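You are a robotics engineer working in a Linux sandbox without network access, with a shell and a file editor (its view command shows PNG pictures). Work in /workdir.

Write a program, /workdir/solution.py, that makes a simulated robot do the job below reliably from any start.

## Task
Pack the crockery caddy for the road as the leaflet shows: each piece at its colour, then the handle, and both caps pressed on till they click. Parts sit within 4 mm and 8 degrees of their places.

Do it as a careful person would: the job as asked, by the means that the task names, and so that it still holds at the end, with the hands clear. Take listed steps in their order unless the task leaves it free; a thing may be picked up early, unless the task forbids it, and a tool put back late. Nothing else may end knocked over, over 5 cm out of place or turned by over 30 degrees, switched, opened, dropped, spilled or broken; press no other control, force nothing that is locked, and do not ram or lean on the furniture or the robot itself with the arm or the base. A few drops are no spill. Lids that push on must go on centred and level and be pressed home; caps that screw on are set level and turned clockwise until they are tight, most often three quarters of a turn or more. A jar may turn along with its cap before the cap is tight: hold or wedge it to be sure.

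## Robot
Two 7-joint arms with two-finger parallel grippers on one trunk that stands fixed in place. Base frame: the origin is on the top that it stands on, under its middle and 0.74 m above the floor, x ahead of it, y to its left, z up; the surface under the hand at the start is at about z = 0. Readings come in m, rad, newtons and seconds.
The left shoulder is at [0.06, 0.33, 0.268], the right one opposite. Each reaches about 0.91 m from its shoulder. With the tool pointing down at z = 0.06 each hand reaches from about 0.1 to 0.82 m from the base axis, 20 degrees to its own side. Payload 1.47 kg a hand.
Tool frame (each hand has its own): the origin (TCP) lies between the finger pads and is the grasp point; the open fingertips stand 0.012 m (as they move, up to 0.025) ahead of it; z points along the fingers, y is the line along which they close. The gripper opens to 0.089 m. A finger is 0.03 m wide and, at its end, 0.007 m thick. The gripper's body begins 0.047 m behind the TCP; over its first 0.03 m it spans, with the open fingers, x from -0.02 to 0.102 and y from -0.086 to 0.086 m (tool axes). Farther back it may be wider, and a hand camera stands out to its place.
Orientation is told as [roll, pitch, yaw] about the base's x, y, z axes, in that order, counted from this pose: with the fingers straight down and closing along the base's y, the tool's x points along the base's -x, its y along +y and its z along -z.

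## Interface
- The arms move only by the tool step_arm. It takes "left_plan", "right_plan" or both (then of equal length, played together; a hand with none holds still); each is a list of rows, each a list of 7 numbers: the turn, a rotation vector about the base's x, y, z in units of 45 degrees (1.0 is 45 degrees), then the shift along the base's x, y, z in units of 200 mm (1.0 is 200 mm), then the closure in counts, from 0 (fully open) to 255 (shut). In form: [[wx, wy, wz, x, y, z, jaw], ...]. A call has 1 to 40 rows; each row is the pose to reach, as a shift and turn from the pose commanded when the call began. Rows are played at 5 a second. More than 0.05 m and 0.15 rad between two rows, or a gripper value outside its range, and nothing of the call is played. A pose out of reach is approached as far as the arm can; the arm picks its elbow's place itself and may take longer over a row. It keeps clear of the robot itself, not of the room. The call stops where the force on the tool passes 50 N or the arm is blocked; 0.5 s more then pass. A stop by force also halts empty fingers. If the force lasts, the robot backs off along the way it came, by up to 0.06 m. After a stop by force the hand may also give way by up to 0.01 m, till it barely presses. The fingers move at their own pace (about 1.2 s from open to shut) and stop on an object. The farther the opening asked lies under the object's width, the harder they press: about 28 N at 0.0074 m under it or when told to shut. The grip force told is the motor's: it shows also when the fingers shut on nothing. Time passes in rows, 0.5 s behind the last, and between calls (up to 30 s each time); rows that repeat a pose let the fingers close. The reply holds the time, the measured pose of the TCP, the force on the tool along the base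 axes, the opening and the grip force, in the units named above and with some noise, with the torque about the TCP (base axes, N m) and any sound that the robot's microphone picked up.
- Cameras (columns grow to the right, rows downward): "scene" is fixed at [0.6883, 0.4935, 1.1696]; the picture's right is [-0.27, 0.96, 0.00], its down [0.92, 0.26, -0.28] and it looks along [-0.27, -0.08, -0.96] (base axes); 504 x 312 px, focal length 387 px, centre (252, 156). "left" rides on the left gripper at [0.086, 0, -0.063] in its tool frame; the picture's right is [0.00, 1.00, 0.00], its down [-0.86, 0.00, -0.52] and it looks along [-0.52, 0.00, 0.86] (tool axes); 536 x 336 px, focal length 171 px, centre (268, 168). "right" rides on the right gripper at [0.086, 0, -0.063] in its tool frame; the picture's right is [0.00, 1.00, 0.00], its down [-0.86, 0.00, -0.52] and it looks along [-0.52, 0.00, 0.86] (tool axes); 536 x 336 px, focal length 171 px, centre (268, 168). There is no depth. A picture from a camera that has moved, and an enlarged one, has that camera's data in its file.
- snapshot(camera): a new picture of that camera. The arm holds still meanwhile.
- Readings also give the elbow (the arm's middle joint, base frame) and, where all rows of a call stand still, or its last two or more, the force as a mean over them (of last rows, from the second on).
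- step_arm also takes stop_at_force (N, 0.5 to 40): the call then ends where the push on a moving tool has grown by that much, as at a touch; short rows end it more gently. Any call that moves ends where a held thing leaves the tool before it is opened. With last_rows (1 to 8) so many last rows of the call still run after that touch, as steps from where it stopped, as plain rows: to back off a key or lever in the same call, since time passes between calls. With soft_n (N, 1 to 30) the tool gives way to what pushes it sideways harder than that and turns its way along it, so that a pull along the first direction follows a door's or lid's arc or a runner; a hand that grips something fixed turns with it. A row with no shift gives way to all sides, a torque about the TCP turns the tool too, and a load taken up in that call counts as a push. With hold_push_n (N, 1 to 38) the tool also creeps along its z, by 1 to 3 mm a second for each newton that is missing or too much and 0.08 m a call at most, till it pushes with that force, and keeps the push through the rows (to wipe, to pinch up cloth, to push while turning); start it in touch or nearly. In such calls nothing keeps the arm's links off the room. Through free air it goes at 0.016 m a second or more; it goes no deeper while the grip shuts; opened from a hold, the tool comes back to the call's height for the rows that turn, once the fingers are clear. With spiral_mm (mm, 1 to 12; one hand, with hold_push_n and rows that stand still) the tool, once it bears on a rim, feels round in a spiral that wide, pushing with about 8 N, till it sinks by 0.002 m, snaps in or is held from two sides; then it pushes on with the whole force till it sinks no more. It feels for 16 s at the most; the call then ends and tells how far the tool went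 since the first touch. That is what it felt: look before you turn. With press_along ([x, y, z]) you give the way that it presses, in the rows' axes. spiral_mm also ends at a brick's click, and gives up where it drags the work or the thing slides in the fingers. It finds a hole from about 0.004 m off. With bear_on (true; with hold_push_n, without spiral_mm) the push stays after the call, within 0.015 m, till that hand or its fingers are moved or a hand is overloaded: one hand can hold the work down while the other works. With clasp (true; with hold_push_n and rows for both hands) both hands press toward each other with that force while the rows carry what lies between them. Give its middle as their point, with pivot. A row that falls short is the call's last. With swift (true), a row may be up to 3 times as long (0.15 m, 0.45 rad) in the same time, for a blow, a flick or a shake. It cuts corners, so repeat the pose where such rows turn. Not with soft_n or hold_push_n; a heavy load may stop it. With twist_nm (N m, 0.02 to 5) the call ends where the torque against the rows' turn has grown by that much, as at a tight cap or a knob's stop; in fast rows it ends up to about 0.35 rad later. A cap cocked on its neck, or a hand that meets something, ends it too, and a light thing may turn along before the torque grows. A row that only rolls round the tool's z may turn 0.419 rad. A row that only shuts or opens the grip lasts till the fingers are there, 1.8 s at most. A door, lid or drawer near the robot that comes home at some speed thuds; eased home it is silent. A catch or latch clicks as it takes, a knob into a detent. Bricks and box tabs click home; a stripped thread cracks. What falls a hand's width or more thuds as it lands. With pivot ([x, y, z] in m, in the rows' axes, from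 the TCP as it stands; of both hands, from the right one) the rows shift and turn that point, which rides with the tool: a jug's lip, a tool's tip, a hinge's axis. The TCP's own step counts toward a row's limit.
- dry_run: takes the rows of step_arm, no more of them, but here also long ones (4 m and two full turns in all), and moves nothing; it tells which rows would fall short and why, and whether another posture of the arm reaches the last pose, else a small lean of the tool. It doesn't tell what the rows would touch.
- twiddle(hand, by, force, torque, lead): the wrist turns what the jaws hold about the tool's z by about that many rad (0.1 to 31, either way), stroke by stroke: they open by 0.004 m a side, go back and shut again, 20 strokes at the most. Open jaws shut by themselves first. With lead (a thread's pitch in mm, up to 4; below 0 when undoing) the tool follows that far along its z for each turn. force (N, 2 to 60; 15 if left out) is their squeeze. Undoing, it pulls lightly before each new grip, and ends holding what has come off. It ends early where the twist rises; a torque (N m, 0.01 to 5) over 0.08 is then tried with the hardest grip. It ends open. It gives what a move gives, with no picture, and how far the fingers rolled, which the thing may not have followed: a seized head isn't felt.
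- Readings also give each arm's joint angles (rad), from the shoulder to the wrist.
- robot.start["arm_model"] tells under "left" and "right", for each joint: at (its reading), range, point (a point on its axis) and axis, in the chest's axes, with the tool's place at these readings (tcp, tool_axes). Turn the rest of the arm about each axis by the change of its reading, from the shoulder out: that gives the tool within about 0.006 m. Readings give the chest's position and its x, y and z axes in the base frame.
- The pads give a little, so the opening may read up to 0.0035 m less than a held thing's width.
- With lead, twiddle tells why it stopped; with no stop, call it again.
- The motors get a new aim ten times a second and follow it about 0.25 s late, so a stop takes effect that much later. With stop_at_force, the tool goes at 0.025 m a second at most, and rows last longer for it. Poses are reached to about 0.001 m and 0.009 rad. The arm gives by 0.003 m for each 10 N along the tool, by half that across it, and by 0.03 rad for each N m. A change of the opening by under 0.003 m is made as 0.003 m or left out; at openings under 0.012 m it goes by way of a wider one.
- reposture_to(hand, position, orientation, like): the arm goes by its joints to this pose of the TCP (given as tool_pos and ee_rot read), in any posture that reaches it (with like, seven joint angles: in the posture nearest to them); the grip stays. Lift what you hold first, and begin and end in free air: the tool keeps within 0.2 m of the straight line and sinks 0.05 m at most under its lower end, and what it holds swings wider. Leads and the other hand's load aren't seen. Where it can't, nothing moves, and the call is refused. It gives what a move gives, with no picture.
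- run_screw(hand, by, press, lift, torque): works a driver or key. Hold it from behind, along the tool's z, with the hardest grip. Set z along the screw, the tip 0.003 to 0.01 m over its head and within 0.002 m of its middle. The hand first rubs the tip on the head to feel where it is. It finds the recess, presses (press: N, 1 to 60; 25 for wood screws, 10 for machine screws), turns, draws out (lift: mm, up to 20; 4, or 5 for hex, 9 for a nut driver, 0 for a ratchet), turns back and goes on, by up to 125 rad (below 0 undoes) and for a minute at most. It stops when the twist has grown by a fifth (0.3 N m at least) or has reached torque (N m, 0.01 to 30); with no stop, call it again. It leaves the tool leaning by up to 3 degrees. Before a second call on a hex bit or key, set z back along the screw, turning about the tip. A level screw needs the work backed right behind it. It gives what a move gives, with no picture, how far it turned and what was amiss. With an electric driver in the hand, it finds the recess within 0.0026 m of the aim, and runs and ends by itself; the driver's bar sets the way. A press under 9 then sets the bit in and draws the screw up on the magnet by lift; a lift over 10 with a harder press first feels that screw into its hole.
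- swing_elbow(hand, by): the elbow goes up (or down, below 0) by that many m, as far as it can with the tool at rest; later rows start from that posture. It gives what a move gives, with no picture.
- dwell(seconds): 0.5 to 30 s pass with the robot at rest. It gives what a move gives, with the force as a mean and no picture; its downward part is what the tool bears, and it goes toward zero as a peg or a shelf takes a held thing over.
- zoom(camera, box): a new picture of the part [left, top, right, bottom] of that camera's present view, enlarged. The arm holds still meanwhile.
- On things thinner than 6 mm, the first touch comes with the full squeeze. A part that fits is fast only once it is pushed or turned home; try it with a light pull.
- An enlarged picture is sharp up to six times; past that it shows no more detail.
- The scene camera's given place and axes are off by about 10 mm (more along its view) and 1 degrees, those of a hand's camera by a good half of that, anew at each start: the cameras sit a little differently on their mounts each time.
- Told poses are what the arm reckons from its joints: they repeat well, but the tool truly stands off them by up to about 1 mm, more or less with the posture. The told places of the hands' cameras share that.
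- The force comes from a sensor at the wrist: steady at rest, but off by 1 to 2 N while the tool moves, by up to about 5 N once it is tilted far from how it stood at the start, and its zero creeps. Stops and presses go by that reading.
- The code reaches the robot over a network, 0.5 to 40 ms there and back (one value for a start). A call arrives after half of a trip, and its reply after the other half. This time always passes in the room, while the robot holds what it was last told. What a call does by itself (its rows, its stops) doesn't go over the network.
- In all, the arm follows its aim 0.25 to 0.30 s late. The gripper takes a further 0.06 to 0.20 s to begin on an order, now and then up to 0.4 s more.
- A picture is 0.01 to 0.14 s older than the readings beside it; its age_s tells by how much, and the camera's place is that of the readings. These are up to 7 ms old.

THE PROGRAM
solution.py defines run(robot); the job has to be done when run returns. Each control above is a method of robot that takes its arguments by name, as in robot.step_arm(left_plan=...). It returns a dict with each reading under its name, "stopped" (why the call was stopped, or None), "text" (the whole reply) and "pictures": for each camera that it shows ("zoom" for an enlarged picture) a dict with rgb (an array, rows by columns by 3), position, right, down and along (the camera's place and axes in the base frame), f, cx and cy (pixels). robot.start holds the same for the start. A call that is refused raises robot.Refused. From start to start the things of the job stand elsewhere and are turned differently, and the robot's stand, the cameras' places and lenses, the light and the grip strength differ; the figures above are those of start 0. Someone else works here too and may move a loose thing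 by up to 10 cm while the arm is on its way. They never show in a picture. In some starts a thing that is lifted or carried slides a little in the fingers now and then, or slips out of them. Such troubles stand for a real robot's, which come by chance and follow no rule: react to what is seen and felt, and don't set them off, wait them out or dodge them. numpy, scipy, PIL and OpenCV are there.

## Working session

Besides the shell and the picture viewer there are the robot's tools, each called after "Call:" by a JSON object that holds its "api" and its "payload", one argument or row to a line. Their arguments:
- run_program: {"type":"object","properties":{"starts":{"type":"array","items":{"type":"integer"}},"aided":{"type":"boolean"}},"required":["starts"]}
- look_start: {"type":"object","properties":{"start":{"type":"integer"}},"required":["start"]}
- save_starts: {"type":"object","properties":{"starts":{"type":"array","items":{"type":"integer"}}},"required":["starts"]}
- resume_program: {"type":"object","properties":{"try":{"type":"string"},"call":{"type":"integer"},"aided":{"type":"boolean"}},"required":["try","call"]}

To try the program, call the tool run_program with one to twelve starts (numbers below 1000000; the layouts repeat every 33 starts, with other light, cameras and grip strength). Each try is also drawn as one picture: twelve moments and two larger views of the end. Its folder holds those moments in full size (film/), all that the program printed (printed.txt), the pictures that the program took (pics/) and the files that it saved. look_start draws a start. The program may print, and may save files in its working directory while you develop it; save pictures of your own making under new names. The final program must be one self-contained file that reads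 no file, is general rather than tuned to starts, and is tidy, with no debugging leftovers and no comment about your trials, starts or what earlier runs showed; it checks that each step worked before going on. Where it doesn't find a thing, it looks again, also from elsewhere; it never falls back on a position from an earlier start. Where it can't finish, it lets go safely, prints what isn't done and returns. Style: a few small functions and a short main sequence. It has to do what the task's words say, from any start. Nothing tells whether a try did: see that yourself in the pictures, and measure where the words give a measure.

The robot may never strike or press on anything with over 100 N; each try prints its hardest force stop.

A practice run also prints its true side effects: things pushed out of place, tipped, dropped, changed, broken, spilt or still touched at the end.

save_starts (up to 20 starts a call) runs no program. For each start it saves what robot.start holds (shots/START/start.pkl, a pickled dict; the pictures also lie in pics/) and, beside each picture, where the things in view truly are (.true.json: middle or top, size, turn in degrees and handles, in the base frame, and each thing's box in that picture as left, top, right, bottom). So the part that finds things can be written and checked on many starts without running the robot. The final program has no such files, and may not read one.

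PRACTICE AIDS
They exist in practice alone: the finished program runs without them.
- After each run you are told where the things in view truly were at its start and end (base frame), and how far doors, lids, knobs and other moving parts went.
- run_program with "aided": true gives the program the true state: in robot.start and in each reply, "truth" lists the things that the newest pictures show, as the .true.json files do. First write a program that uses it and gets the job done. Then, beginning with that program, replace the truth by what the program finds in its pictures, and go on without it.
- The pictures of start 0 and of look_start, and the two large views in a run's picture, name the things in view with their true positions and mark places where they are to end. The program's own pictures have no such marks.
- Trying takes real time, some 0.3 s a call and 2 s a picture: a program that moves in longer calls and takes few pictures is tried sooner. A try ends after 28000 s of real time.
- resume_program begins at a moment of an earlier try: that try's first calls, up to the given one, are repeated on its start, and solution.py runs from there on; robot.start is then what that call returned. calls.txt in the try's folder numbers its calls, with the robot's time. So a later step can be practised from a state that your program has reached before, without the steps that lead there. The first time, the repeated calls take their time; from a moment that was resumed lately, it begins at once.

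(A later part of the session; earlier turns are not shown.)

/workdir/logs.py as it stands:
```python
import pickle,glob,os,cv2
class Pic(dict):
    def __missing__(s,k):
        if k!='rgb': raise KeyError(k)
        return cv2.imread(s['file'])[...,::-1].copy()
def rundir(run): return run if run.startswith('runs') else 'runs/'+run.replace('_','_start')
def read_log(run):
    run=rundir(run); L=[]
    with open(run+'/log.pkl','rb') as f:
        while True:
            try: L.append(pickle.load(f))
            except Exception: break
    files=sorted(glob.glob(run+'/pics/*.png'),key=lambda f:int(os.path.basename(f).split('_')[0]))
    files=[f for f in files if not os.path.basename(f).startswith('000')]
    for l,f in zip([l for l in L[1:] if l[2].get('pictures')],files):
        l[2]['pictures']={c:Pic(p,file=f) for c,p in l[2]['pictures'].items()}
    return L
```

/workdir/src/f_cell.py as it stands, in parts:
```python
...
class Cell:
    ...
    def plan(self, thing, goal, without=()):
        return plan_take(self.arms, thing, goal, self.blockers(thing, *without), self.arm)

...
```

```bash
cd /workdir && cat > slips.py <<'E'
import sys,glob,numpy as np
from logs import *
for d in sorted(sum([glob.glob(f'runs/{a}_start*') for a in sys.argv[1:]],[])):
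    L=read_log(d)
    for i,l in enumerate(L[1:-1],1):
        r=l[2]; p=L[i-1][2]
        if 'refused' in r or 'refused' in p: continue
        for s in('left','right'):
            k=l[1]; plan=k.get(s+'_plan')
            shut=(plan and plan[-1][6]==255) or (l[0]=='reposture_to' and k.get('hand')==s)
            if shut and s+'_width' in p and p[s+'_gripper_force']>10 and p[s+'_width']>.0015 and (r[s+'_width']<p[s+'_width']/2 or 'left the' in str(r['stopped']) or 'slip' in str(r['stopped'])):
                print(d[5:],i,l[0],len(plan or []),'z',p[s+'_tool_pos'][2],'>',r[s+'_tool_pos'][2],'w',p[s+'_width'],'>',r[s+'_width'],'dt %.1f'%(r['clock']-p['clock']),str(r['stopped'])[:110],r.get('heard'))
E
python slips.py 010 011 012 013
```

```text
Traceback (most recent call last):
  File "/workdir/slips.py", line 4, in <module>
    L=read_log(d)
  File "/workdir/logs.py", line 9, in read_log
    with open(run+'/log.pkl','rb') as f:
         ~~~~^^^^^^^^^^^^^^^^^^^^^
FileNotFoundError: [Errno 2] No such file or directory: 'runs/010_start10/log.pkl'
```

```bash
cd /workdir && sed -i 's/    L=read_log(d)/    if not glob.glob(d+"\/log.pkl"): continue\n    L=read_log(d)/' slips.py && python slips.py 011 012 013 2>&1 | cut -c1-260; cat > track.py <<'E'
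import sys,numpy as np
from logs import *
L=read_log(sys.argv[1]); name=sys.argv[2]; last=None
for i,l in list(enumerate(L))[int(sys.argv[3]):int(sys.argv[4])]:
    r=l[2]
    if l[0] in('zoom',) or 'refused' in r: continue
    t=[t for t in r.get('truth',[]) if t['name']==name]
    s=sys.argv[5] if len(sys.argv)>5 else 'left'
    print(i,l[0][:4],len(l[1].get(s+'_plan',[])),r['clock'],r[s+'_tool_pos'],np.round(r[s+'_ee_rot'],2),'w',r[s+'_width'],r[s+'_gripper_force'],*[(x['centre'],x.get('tilt')) for x in t],r.get('heard') or '',str(r['stopped'] or '')[:60])
E
python track.py 013_15 "blue picnic cup" 276 295; python track.py 013_15 "yellow picnic cup" 318 328; python track.py 013_16 "green picnic cup" 330 340
```

```text
013_start15 325 step_arm 6 z 0.1178 > 0.3182 w 0.0595 > 0.0301 dt 1.7 stopped in row 6 (left hand): the held thing left the tool; the commanded pose is now the measured one thud
013_start16 337 step_arm 6 z 0.1192 > 0.2891 w 0.0592 > 0.0144 dt 1.6 stopped in row 5 (left hand): the held thing left the tool; the commanded pose is now the measured one thud
319 step 2 428.7 [0.4631, 0.7908, 0.1307] [ 0.   -0.68  2.1 ] w 0.08 0.0 ([0.46, 0.794, 0.043], 0)  
320 step 2 431.1 [0.4633, 0.7908, 0.0877] [ 0.   -0.68  2.1 ] w 0.08 0.0 ([0.46, 0.794, 0.043], 0)  
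321 step 3 433.1 [0.464, 0.7903, 0.0883] [ 0.   -0.68  2.1 ] w 0.0595 27.2 ([0.461, 0.794, 0.043], 0)  
331 step 2 451.6 [0.2266, 0.7039, 0.1307] [ 0.   -0.51  2.29] w 0.0804 0.0 ([0.224, 0.706, 0.043], 0)  
332 step 2 454.0 [0.2269, 0.7035, 0.0895] [-0.01 -0.51  2.3 ] w 0.0804 0.0 ([0.224, 0.706, 0.043], 0)  
333 step 3 455.8 [0.2268, 0.7034, 0.0895] [-0.01 -0.51  2.3 ] w 0.0592 28.1 ([0.224, 0.705, 0.043], 0)  Traceback (most recent call last):
  File "/workdir/track.py", line 9, in <module>
    print(i,l[0][:4],len(l[1].get(s+'_plan',[])),r['clock'],r[s+'_tool_pos'],np.round(r[s+'_ee_rot'],2),'w',r[s+'_width'],r[s+'_gripper_force'],*[(x['centre'],x.get('tilt')) for x in t],r.get('heard') or '',str(r['stopped'] or '')[:60])
                                                 ~^^^^^^^^^
KeyError: 'clock'
Traceback (most recent call last):
  File "/workdir/track.py", line 9, in <module>
    print(i,l[0][:4],len(l[1].get(s+'_plan',[])),r['clock'],r[s+'_tool_pos'],np.round(r[s+'_ee_rot'],2),'w',r[s+'_width'],r[s+'_gripper_force'],*[(x['centre'],x.get('tilt')) for x in t],r.get('heard') or '',str(r['stopped'] or '')[:60])
                                                 ~^^^^^^^^^
KeyError: 'clock'
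Traceback (most recent call last):
  File "/workdir/track.py", line 9, in <module>
    print(i,l[0][:4],len(l[1].get(s+'_plan',[])),r['clock'],r[s+'_tool_pos'],np.round(r[s+'_ee_rot'],2),'w',r[s+'_width'],r[s+'_gripper_force'],*[(x['centre'],x.get('tilt')) for x in t],r.get('heard') or '',str(r['stopped'] or '')[:60])
                                                 ~^^^^^^^^^
KeyError: 'clock'
```

View /workdir/runs/013_start15/film.png

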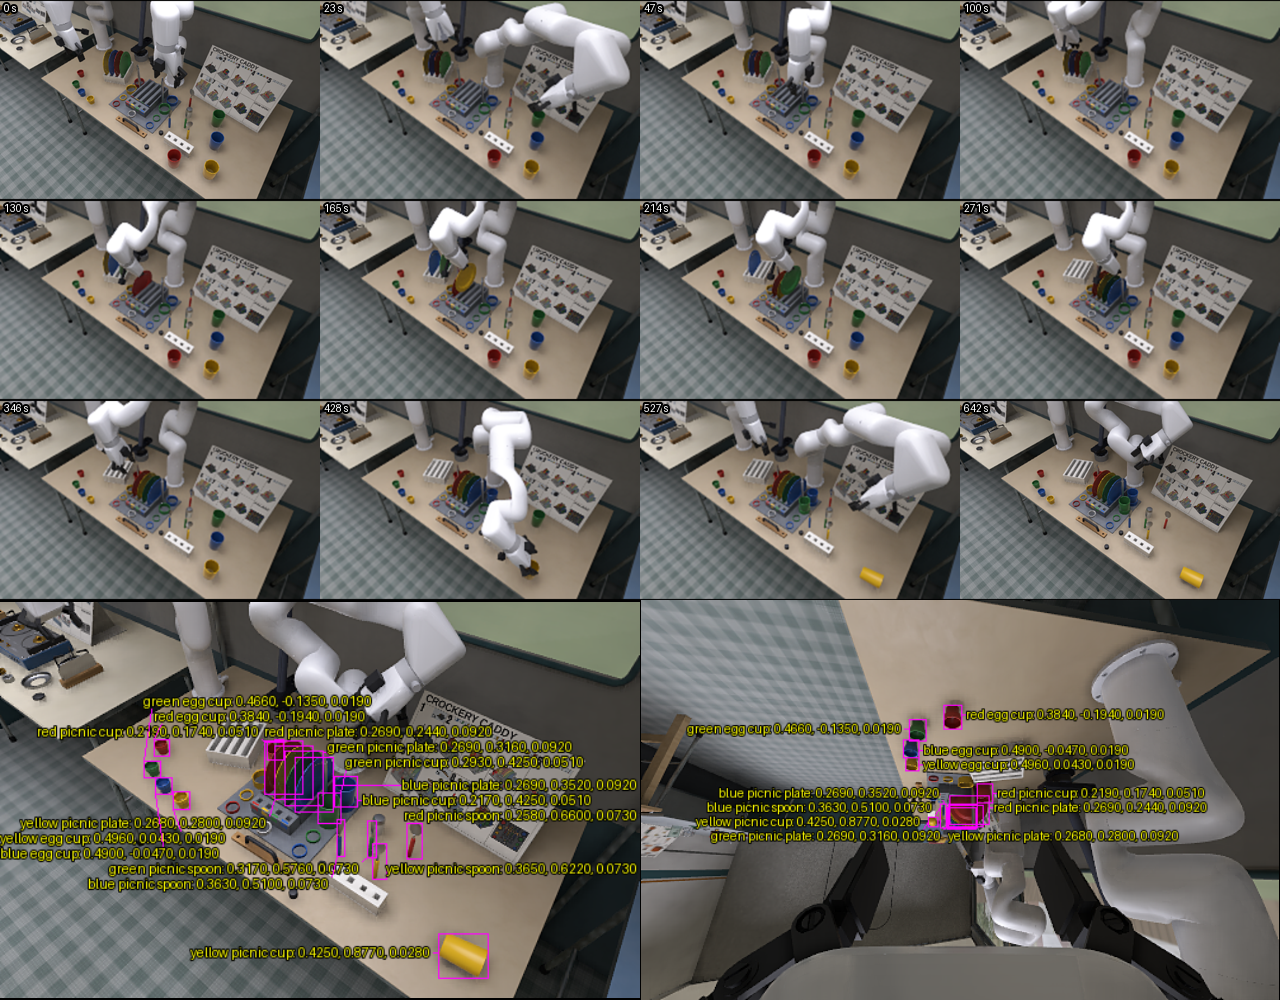

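```bash
cd /workdir && sed -i "s/if l\[0\] in('zoom',) or/if 'clock' not in r or/" track.py && python track.py 013_15 "blue picnic cup" 276 297; echo; python track.py 013_15 "yellow picnic cup" 321 328; echo; python track.py 013_16 "green picnic cup" 333 340; echo; python track.py 013_3 "blue picnic plate" 181 188; echo;  python track.py 013_15 "red picnic cup" 243 259; sed -i "s/p=L\[i-1\]\[2\]/p=[x[2] for x in L[max(0,i-9):i] if 'clock' in x[2]][-1:]; p=p[0] if p else {}/" slips.py;  python slips.py 011 012 013 2>&1 | cut -c1-200
```

```text
278 step 5 364.2 [0.3182, 0.7529, 0.1189] [-0.    0.51  2.46] w 0.0595 27.2 ([0.321, 0.75, 0.072], 0)  
279 step 6 366.1 [0.3194, 0.7529, 0.3192] [-0.    0.51  2.46] w 0.0595 26.8 ([0.323, 0.75, 0.273], 0)  
280 repo 0 368.3 [0.2194, 0.4287, 0.3188] [-0.    0.51  1.57] w 0.0595 27.2 ([0.219, 0.424, 0.272], 0)  
284 step 5 371.9 [0.2197, 0.4291, 0.2441] [-0.    0.51  1.57] w 0.0415 0.8 ([0.218, 0.424, 0.051], 0) thud stopped in row 2 (left hand): the held thing left the tool; 
287 step 5 373.8 [0.2194, 0.4288, 0.2742] [-0.    0.51  1.57] w 0.0 22.2 ([0.218, 0.424, 0.051], 0)  
288 step 2 374.7 [0.2198, 0.4292, 0.3192] [-0.    0.51  1.57] w 0.0 21.9 ([0.218, 0.424, 0.051], 0)  
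289 repo 0 375.9 [0.2199, 0.4292, 0.3191] [-0.    0.51  1.57] w 0.0 22.2 ([0.218, 0.424, 0.051], 0)  
293 step 5 384.0 [0.2192, 0.4279, 0.1397] [-0.    0.5   1.57] w 0.0 22.0 ([0.218, 0.424, 0.051], 0)  
294 step 3 385.2 [0.2193, 0.4279, 0.1398] [-0.    0.5   1.57] w 0.0 22.7 ([0.218, 0.424, 0.051], 0)  
295 step 5 386.8 [0.219, 0.4286, 0.1698] [-0.    0.5   1.57] w 0.0 22.2 ([0.218, 0.424, 0.051], 0)  
296 step 3 387.9 [0.2198, 0.4273, 0.2582] [0.   0.5  1.57] w 0.0 22.1 ([0.218, 0.424, 0.051], 0)  

321 step 3 433.1 [0.464, 0.7903, 0.0883] [ 0.   -0.68  2.1 ] w 0.0595 27.2 ([0.461, 0.794, 0.043], 0)  
324 step 5 434.8 [0.4636, 0.7905, 0.1178] [ 0.   -0.68  2.1 ] w 0.0595 27.3 ([0.461, 0.795, 0.072], 0)  
325 step 6 436.5 [0.4643, 0.7905, 0.3182] [ 0.   -0.68  2.11] w 0.0301 1.0 ([0.437, 0.878, 0.028], 87) thud stopped in row 6 (left hand): the held thing left the tool; 
326 step 3 437.6 [0.4643, 0.7905, 0.3181] [ 0.   -0.68  2.1 ] w 0.0 23.0 ([0.425, 0.877, 0.028], 87)  
327 repo 0 442.7 [0.4648, 0.7921, 0.3184] [ 0.   -0.68  2.11] w 0.0 22.4 ([0.425, 0.877, 0.028], 87)  

333 step 3 455.8 [0.2268, 0.7034, 0.0895] [-0.01 -0.51  2.3 ] w 0.0592 28.1 ([0.224, 0.705, 0.043], 0)  
336 step 5 457.4 [0.2266, 0.7037, 0.1192] [-0.01 -0.51  2.3 ] w 0.0592 27.6 ([0.224, 0.706, 0.072], 0)  
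337 step 6 459.0 [0.2269, 0.7032, 0.2891] [-0.   -0.51  2.3 ] w 0.0144 1.3 ([0.18, 0.624, 0.028], 87) thud stopped in row 5 (left hand): the held thing left the tool; 
338 step 3 460.1 [0.227, 0.7031, 0.289] [-0.   -0.51  2.3 ] w 0.0 22.6 ([0.241, 0.565, 0.028], 87)  
339 repo 0 465.8 [0.2264, 0.7031, 0.3189] [ 0.   -0.51  2.29] w 0.0 22.7 ([0.256, 0.552, 0.028], 88)  

181 step 2 231.9 [0.2849, 0.0038, 0.2317] [-0.01 -0.35 -2.98] w 0.0199 0.1 ([0.279, 0.002, 0.089], 86)  
182 step 2 234.4 [0.2847, 0.0029, 0.1887] [-0.01 -0.34 -2.98] w 0.0199 0.1 ([0.279, 0.002, 0.089], 86)  
183 step 3 236.1 [0.2847, 0.003, 0.1887] [-0.01 -0.34 -2.98] w 0.0032 25.4 ([0.279, 0.002, 0.089], 86)  
186 step 5 237.6 [0.2851, 0.0025, 0.2191] [-0.01 -0.34 -2.98] w 0.0 22.8 ([0.278, 0.002, 0.089], 86)  stopped in row 5 (left hand): the held thing left the tool; 
187 step 3 238.8 [0.2851, 0.0024, 0.219] [-0.01 -0.34 -2.98] w 0.0 23.0 ([0.278, 0.002, 0.089], 86)  

243 step 2 308.1 [0.515, 0.639, 0.0892] [-0.   -0.51  1.63] w 0.0809 0.1 ([0.513, 0.641, 0.043], 0)  
244 step 3 309.8 [0.5151, 0.639, 0.0895] [-0.   -0.51  1.63] w 0.0592 27.1 ([0.515, 0.642, 0.043], 0)  
247 step 5 311.5 [0.5146, 0.6388, 0.1189] [-0.   -0.51  1.63] w 0.0592 27.7 ([0.514, 0.642, 0.072], 0)  
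248 step 6 314.0 [0.5154, 0.6391, 0.3191] [-0.   -0.51  1.63] w 0.0592 27.5 ([0.515, 0.642, 0.266], 0)  
249 repo 0 316.0 [0.4465, 0.2858, 0.4076] [-0.01 -0.44  1.49] w 0.0592 27.4 ([0.447, 0.285, 0.354], 4)  
250 repo 0 318.4 [0.2185, 0.1716, 0.3197] [-0.   -0.51  1.3 ] w 0.0592 28.2 ([0.219, 0.175, 0.267], 0)  
254 step 5 326.5 [0.2178, 0.1726, 0.1402] [-0.   -0.51  1.31] w 0.0592 27.6 ([0.218, 0.176, 0.087], 0)  
257 step 2 328.0 [0.2181, 0.1718, 0.1403] [-0.   -0.51  1.3 ] w 0.0592 28.2 ([0.219, 0.175, 0.087], 0)  
258 step 3 329.2 [0.2181, 0.1719, 0.1403] [-0.   -0.51  1.3 ] w 0.0592 27.8 ([0.219, 0.175, 0.087], 0)  
013_start15 284 step_arm 5 z 0.3188 > 0.2441 w 0.0595 > 0.0415 dt 3.6 stopped in row 2 (left hand): the held thing left the tool; the commanded pose is now the measured one thud
013_start15 325 step_arm 6 z 0.1178 > 0.3182 w 0.0595 > 0.0301 dt 1.7 stopped in row 6 (left hand): the held thing left the tool; the commanded pose is now the measured one thud
013_start16 337 step_arm 6 z 0.1192 > 0.2891 w 0.0592 > 0.0144 dt 1.6 stopped in row 5 (left hand): the held thing left the tool; the commanded pose is now the measured one thud
013_start3 186 step_arm 5 z 0.1887 > 0.2191 w 0.0032 > 0.0 dt 1.5 stopped in row 5 (left hand): the held thing left the tool; the commanded pose is now the measured one None
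```

```bash
cd /workdir && cat > slides.py <<'E'
import sys,glob,numpy as np,collections
from logs import *
N=collections.Counter()
for d in sorted(sum([glob.glob(f'runs/{a}_start*') for a in sys.argv[1:]],[])):
    if not glob.glob(d+'/log.pkl'): continue
    L=read_log(d); held=None; out=[]
    for i,l in enumerate(L):
        r=l[2]
        if 'clock' not in r or l[0] not in('step_arm','reposture_to'): continue
        s='left' if 'left_plan' in l[1] else 'right' if 'right_plan' in l[1] else l[1]['hand']
        p=np.array(r[s+'_tool_pos']); T={t['name']:np.array(t['centre']) for t in r.get('truth',[])}
        holding=r[s+'_gripper_force']>10 and r[s+'_width']>.0015
        if held is None and holding:
            n=min(T,key=lambda k:np.linalg.norm(T[k][:2]-p[:2])) if T else None
            if n and np.linalg.norm(T[n][:2]-p[:2])<.025 and p[2]-T[n][2]<.11: held=n; dz=T[n][2]-p[2]; N[n.split()[-1] if 'egg' not in n else 'egg']+=1; t0=r['clock']; z0=p[2]
            else: held='?'
        elif held and not holding:
            if 'left the' in str(r['stopped']): out.append(f'{held[0]}{held[-5:]} OUT t{r["clock"]-t0:.0f} h{(p[2]-z0)*1000:.0f}')
            held=None
        elif held and held in T and l[0]=='step_arm':
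            now=T[held][2]-p[2]
            if now<dz-.0025: out.append(f'{held[0]}{held[-5:]} {(now-dz)*1000:.0f} t{r["clock"]-t0:.0f} h{(p[2]-z0)*1000:.0f}')
            if abs(now-dz)>.0025: dz=now
    if out: print(d[5:],'; '.join(out))
print(N)
E
python slides.py 011 012 013; grep -l "could not be lifted" runs/010*/notes.txt
```

```text
011_start4 gspoon -6 t37 h61; yplate -4 t22 h73; gplate -4 t4 h226; yspoon -4 t18 h66
012_start3 yspoon -3 t3 h229; yspoon -3 t22 h14
012_start4 rplate -4 t3 h226; bplate -4 t3 h226; bplate -3 t15 h69; yc cup -10 t3 h231; gspoon -5 t24 h69
013_start14 rc cup -5 t2 h30; bspoon -4 t3 h229
013_start15 rc cup -7 t4 h230; bc cup OUT t9 h155; yc cup OUT t3 h230
013_start16 gc cup OUT t3 h200
013_start3 rplate -3 t12 h69; bplate OUT t2 h30; bplate -4 t15 h70; yspoon -3 t24 h11; gspoon -5 t2 h30
Counter({'plate': 101, 'cup': 93, 'spoon': 90, 'egg': 85, 'pot': 3, 'handle': 1})
runs/010_start4/notes.txt
runs/010_start6/notes.txt
```

```bash
cd /workdir && ls && cat build.sh && wc -l src/*.py && cat src/a_geometry.py src/b_shapes.py
```

```text
ba.py
build.sh
caddy_fit.pkl
cal16.pkl
devlib.py
e1.py
e2.py
e3.py
ev.py
fit2.py
fit3.py
fit4.py
fit5.py
fit6.py
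fit7.py
fit8.py
fit9.py
fit_caddy.py
holds.py
jolt.py
kin.py
kin_test.py
lab.py
logs.py
mkhold.py
mont.py
ov.py
pick.py
pics
plates.py
pp.py
rect.py
rel.py
replay.py
runs
score.py
sh.py
shots
showlog.py
slides.py
slips.py
solution.py
src
src_010
src_011
src_012
start0
stats.py
t.py
t2.py
t3.py
t4.py
t5.py
t6.py
tr.py
track.py
v
vis.py
worlds.py
#!/bin/bash
cd /workdir
if [ "$1" = final ]; then cat src/[a-f]_*.py | grep -v '^ *note(' > solution.py; else cat src/[a-f]_*.py src/dev.py > solution.py; fi
python -c "import ast;ast.parse(open('solution.py').read())" && wc -l solution.py
   99 src/a_geometry.py
  178 src/b_shapes.py
  153 src/c_arm.py
  239 src/d_vision.py
   38 src/dev.py
  148 src/e_plan.py
  502 src/f_cell.py
   18 src/x_survey.py
 1375 total
"""Packs the crockery caddy: plates, cups, egg cups, spoons, salt pot, handle and two caps.

Things are found by fitting their outlines to the hand cameras' pictures. Grasps and paths are
chosen against a model of all that stands on the table. Lengths are in m, angles in rad, and a
pose is a 4 x 4 matrix in the base frame.
"""
from contextlib import suppress
from copy import copy
from dataclasses import dataclass, replace
from functools import cache

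import cv2
import numpy as np
from numpy.linalg import inv, norm
from scipy.spatial import ConvexHull
from scipy.spatial.transform import Rotation


class Trouble(Exception):
    """A step did not work."""


# ---------------------------------------------------------------- geometry

def frame(at=(0, 0, 0), turn=(0, 0, 0)):
    """The pose (or poses) with this origin and rotation vector."""
    at, turn = np.broadcast_arrays(np.array(at, float), np.array(turn, float))
    pose = np.tile(np.eye(4), at.shape[:-1] + (1, 1))
    pose[..., :3, :3] = Rotation.from_rotvec(turn.reshape(-1, 3).copy()).as_matrix().reshape(at.shape + (3,))
    pose[..., :3, 3] = at
    return pose


def spin(axis, angles):
    return frame(turn=np.multiply.outer(angles, np.eye(3)["xyz".index(axis)]))


def lifted(pose, height):
    return frame(np.multiply.outer(height, (0, 0, 1))) @ pose


def apply(pose, points):
    return points @ pose[..., :3, :3].swapaxes(-1, -2) + pose[..., None, :3, 3]


def offset(start, end):
    """The shift and the turn, along the base's axes, that lead from one pose to another."""
    turn = Rotation.from_matrix(end[..., :3, :3] @ start[..., :3, :3].swapaxes(-1, -2))
    return end[..., :3, 3] - start[..., :3, 3], turn.as_rotvec()


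def moved(pose, shift, turn):
    result = frame(turn=turn) @ pose
    result[..., :3, 3] = pose[..., :3, 3] + shift
    return result


def box(xs, ys, zs):
    return np.stack(np.meshgrid(xs, ys, zs, indexing="ij"), -1).reshape(-1, 3).astype(float)


def lathe(*profile, at=(0, 0), n=60):
    """Points on the circles (radius, height) round an upright axis."""
    a = np.arange(n) * 2 * np.pi / n
    return np.vstack([np.c_[at[0] + r * np.cos(a), at[1] + r * np.sin(a), np.full(n, z)] for r, z in profile])


def solid(points):
    """The convex hull of the points, as planes: its faces and bevels on its edges."""
    bevels = np.delete(box(*[(-1, 0, 1)] * 3), 13, 0)
    normals = np.r_[ConvexHull(points).equations[:, :3], bevels / norm(bevels, axis=1, keepdims=True)]
    normals = np.unique(normals.round(6), axis=0)
    return np.c_[normals, -(points @ normals.T).max(0)]


def column(radius, bottom, top, at=(0, 0)):
    return solid(lathe((radius * 1.02, bottom), (radius * 1.02, top), at=at, n=12))


def gap(planes, points):
    """How far the points lie outside a solid."""
    result = np.full(points.shape[:-1], -np.inf)
    for some in np.array_split(planes, 1 + result.size * len(planes) // 500000):
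        result = np.maximum(result, (points @ some[:, :3].T + some[:, 3]).max(-1, initial=-np.inf))
    return result


def hidden(solids, eye, points):
    """Which of the points lie behind one of the solids, seen from the eye."""
    result = np.zeros(len(points), bool)
    rays = points - eye
    reach = 1 - .003 / norm(rays, axis=1)
    for planes in solids:
        rate = rays @ planes[:, :3].T + 1e-12
        cross = -(planes[:, :3] @ eye + planes[:, 3]) / rate
        enter = np.where(rate < 0, cross, 0).max(1)
        result |= enter < np.minimum(np.where(rate > 0, cross, 1).min(1), reach)
    return result


# ---------------------------------------------------------------- the things of the job

COLOURS = ("red", "yellow", "green", "blue")
LANES = {colour: (k - 1.5) * .036 for k, colour in enumerate(COLOURS)}
CUP_RINGS = dict(red=(-.049, -.125), blue=(-.049, .125), yellow=(.025, -.125), green=(.025, .125))
EGG_RINGS = dict(red=(.155, -.125), yellow=(.097, -.125), green=(.097, .125), blue=(.155, .125))
SALT_RING, POSTS = (.157, 0), ((-.012, -.084), (-.012, .084))
FLOOR, SHOULDER, PIN_TIP, CAP_TOP = .008, .182, .206, .0173
ROUND, YAWS = (spin("z", np.arange(n) * 2 * np.pi / n) for n in (24, 36))
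UPRIGHT, LEANS, BOTH_SIDES = ROUND[:1], tuple(np.arange(-5, 6) * .17), (0, np.pi)
STANDING = (.03, .03, 1e-5, 1e-5, 1e-5, .5)


@dataclass
class Shape:
    """How a kind of thing looks and what room it takes, in its own frame."""
    outlines: list          # (points, colour): convex features whose edges show in a picture
    solids: list            # convex bodies
    marks: list             # (points, colour, weight): where a colour speaks for or against the thing
    rests: np.ndarray       # the attitudes in which it is looked for
    alike: np.ndarray = None    # the turns that leave it as it is
    doubts: np.ndarray = None   # the turns that only leave its first outline as it is
    slack: tuple = STANDING     # how far a fit may shift and turn it

    @property
    def points(self):
        return np.vstack([points for points, _ in self.outlines])

    @property
    def middle(self):
        return (self.points.min(0, keepdims=True) + self.points.max(0)) / 2


@dataclass
class Grip:
    """How a kind of thing is taken: the fingers close along its x and may lean about the pivot."""
    pivot: tuple
    bite: float             # how far the fingertips go past the pivot
    width: float
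    opening: float
    leans: tuple = LEANS
    sides: tuple = (0,)     # the turns about z from which the hand may come
    slope: float = 0        # of the faces that the fingers close on

    @property
    def loose(self):
        """The opening that lets it go."""
        return max(self.width + .007, .014)


@dataclass(eq=False)
class Thing:
    name: str
    shape: Shape
    grips: tuple = ()           # the ways to take it, the best first
    seat: np.ndarray = None     # its place, in the caddy's frame
    entry: float = 0            # how far above its place it first meets the caddy
    pose: np.ndarray = None
    packed: bool = False
    troubles: int = 0

    @property
    def points(self):
        return apply(self.pose, self.shape.points)

    def solids(self):
        return [planes @ inv(self.pose) for planes in self.shape.solids]


def vessel(colour, *profile, rim=True):
    """A round thing with this outer profile, from the foot to the top."""
    (foot, _), (radius, height) = profile[0], max(profile)
    height = profile[-1][1]
    outlines = [(lathe(*profile), colour)] + rim * [(lathe(profile[-1]), colour)]
    marks = [(lathe((.6 * foot, .3 * height), (.7 * radius, .9 * height), n=8), colour, 1),
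             (lathe((foot + .01, 0), (radius + .008, height), n=8), colour, -1)]
    return Shape(outlines, [column(radius, 0, height)], marks, UPRIGHT, ROUND)


def on_edge(points):
    """Points laid out round z, stood up round x."""
    return points[:, (2, 1, 0)]


def plate(colour):
    rim, upper = on_edge(lathe((.085, .007), (.085, .004), n=120)), on_edge(lathe((.079, .005), n=24))
    upper = upper[upper[:, 2] > .03]
    solids = [solid(on_edge(lathe(*faces, n=16))) for faces in [((.086, .007), (.086, .004)), ((.069, .004), (.059, -.007))]]
    return Shape([(rim, colour)], solids, [(upper, colour, 1), (upper * (1, 1.2, 1.2), colour, -1)],
                 rests=lifted(YAWS[:18] @ spin("y", -.06), .089), alike=UPRIGHT,
                 slack=(.03, .03, .0002, 1e-5, .001, .5))


def spoon(colour):
    stem = vessel(colour, (.0057, 0), (.0057, .076), rim=False)
    bowl = on_edge(lathe(*[(k, .0034 - .0074 * (1 - k * k)) for k in (1, .8, .55, .2)], n=40))
    bowl = bowl * (1, .016, .0243) + (0, 0, .1215)
    marks = [(box([0], [0], np.linspace(.01, .07, 7)), colour, 1), (lathe((.014, .02), (.014, .06), n=8), colour, -1)]
    return Shape(stem.outlines + [(bowl, "any")],
                 [column(.006, 0, .1), solid(box((-.004, .004), (-.016, .016), (.097, .146)))],
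                 marks, UPRIGHT, UPRIGHT, doubts=ROUND, slack=(.03, .03, .002, 1e-5, 1e-5, .5))


def salt_pot():
    lid = (.0171, .048), (.0171, .055), (.0132, .061)
    outlines = [(lathe(*profile), "any") for profile in (lid, lid[2:], ((.017, 0), lid[0]))]
    marks = [(lathe((.007, .061), n=6), "grey", 1), (lathe((.03, .061), (.03, 0), n=8), "grey", -1)]
    return Shape(outlines, [column(.017, 0, .062)], marks, UPRIGHT, ROUND)


def handle():
    bar, arch = box((-.0129, .0129), (-.1, .1), (0, .012)), lathe((.0058, -.04), (.0058, .04))[:, (0, 2, 1)] + (0, 0, .044)
    holes = [(lathe((.0052, .012), at=(0, y)), "black") for y in (-.084, .084)]
    marks = [(box([0], np.linspace(-.04, .04, 7), [.044]), "black", 1), (box((-.014, .014), (-.03, .03), [.044]), "black", -1),
             (box((-.006, .006), (-.095, -.07, .07, .095), [.012]), "wood", 1)]
    return Shape([(bar, "wood"), (arch, "black")] + holes,
                 [solid(bar), solid(box((-.006, .006), (-.058, .058), (0, .05)))], marks, YAWS[:18], ROUND[::12])


def caddy():
    rings = ([(at, .0318, .0335, colour) for colour, at in CUP_RINGS.items()]
             + [(at, .0206, .0175, colour) for colour, at in EGG_RINGS.items()] + [(SALT_RING, .0212, .022, "white")])
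    outlines = [(lathe((r, FLOOR), (r, z), at=at), colour) for at, r, z, colour in rings]
    for colour, y in LANES.items():
        for xs, z in [((.1228, .1288), .0523), ((.0833, .086), .0582), ((-.086, -.0833), .0582)]:
            outlines.append((box(xs, (y - .011, y + .011), [z]), colour))
    solids = [solid(box(*spans)) for spans in [((-.087, .182), (-.165, .165), (0, FLOOR)),
                                               ((-.086, .086), (-.072, .072), (0, .058)),
                                               ((.086, .132), (-.072, .072), (0, .052))]]
    solids += [column(r - .002, 0, z - .001, at) for at, r, z, _ in rings]
    solids += [column(r, 0, z, at) for at in POSTS for r, z in [(.007, SHOULDER), (.0045, PIN_TIP)]]
    marks = [(lathe((r - .002, z), at=at, n=10), colour, 1) for at, r, z, colour in rings[:8]]
    marks.append((box(np.linspace(-.07, .16, 5), np.linspace(-.07, .07, 4), [.03]), "grey", 3))
    return Shape(outlines, solids, marks, YAWS)


def stand():
    body = box((-.022, .022), (-.072, .072), (0, .047))
    marks = [(box((-.015, .015), np.linspace(-.066, .066, 7), [.047]), "white", 1),
             (box((-.035, .035), np.linspace(-.085, .085, 7), [.047]), "white", -1)]
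    return Shape([(body, "any"), (body[1::2], "white")], [solid(body)], marks, YAWS[:18])


def leaflet():
    lean = spin("y", -np.pi / 6)
    face = apply(lean, box([0], (-.2126, .2126), (0, .33)))
    marks = [(apply(lean, box([0], np.linspace(-w, w, 9), zs)), "paper", weight)
             for w, zs, weight in [(.2, (.012, .16, .32), 1), (.24, (.345,), -.5)]]
    marks += [(apply(lean, box([0], (-.23, .23), np.linspace(.02, .3, 5))), "paper", -.5),
              (box([.015], np.linspace(-.2, .2, 9), [0]), "paper", -.5)]
    return Shape([(face, "any")], [solid(np.r_[face, face * (1, 1, 0)])], marks, YAWS)


RACK = Shape([], [solid(box((-.073, .073), (-.087, .087), (0, .056)))], [], UPRIGHT)


def steps():
    """The leaflet's steps in their order, each with the things that it packs."""
    def seat(x, y, z=FLOOR, yaw=0):
        return frame((x, y, z), (0, 0, yaw))

    # A plate stands on a facet of its rim, so that it does not roll.
    plates = [Thing(c + " plate", plate(c), [Grip((.0052, 0, .0815), .005, .003, .02, LEANS[1:-1], BOTH_SIDES, .05)],
                    seat(0, y, FLOOR + .0843, np.pi / 2) @ spin("x", np.pi / 24), .052) for c, y in LANES.items()]
    cups = [Thing(c + " cup", vessel(c, (.0257, 0), (.0301, .085)), [Grip((0, 0, .082), .013, .06, .08)], seat(*at), .027)
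            for c, at in CUP_RINGS.items()]
    egg_cups = [Thing(c + " egg cup", vessel(c, (.0158, 0), (.0211, .031), (.0211, .038)),
                      [Grip((0, 0, .032), .01, .042, .06)], seat(*at), .011) for c, at in EGG_RINGS.items()]
    by_bowl = Grip((0, 0, .1215), .007, .007, .03, sides=BOTH_SIDES)
    by_stem = Grip((0, 0, .066), .012, .0114, .05, (-1.02, -.85, 1.02), np.arange(24) * np.pi / 12)
    spoons = [Thing(c + " spoon", spoon(c), [by_bowl, by_stem], seat(.11, y, yaw=np.pi / 2), .046) for c, y in LANES.items()]
    salt = Thing("salt pot", salt_pot(), [Grip((0, 0, .047), .012, .034, .054)], seat(*SALT_RING), .016)
    top = Thing("handle", handle(), [Grip((0, 0, .044), .012, .0114, .035)], seat(POSTS[0][0], 0, SHOULDER), .025)
    caps = [Thing(side + " cap", vessel("black", (.0114, 0), (.0114, .015), (.0095, CAP_TOP), rim=False),
                  [Grip((0, 0, .011), .006, .0228, .042)], seat(*at, SHOULDER + .012), .013)
            for side, at in zip(("right", "left"), POSTS)]
    return [plates, cups, egg_cups, spoons, [salt], [top], caps]
```

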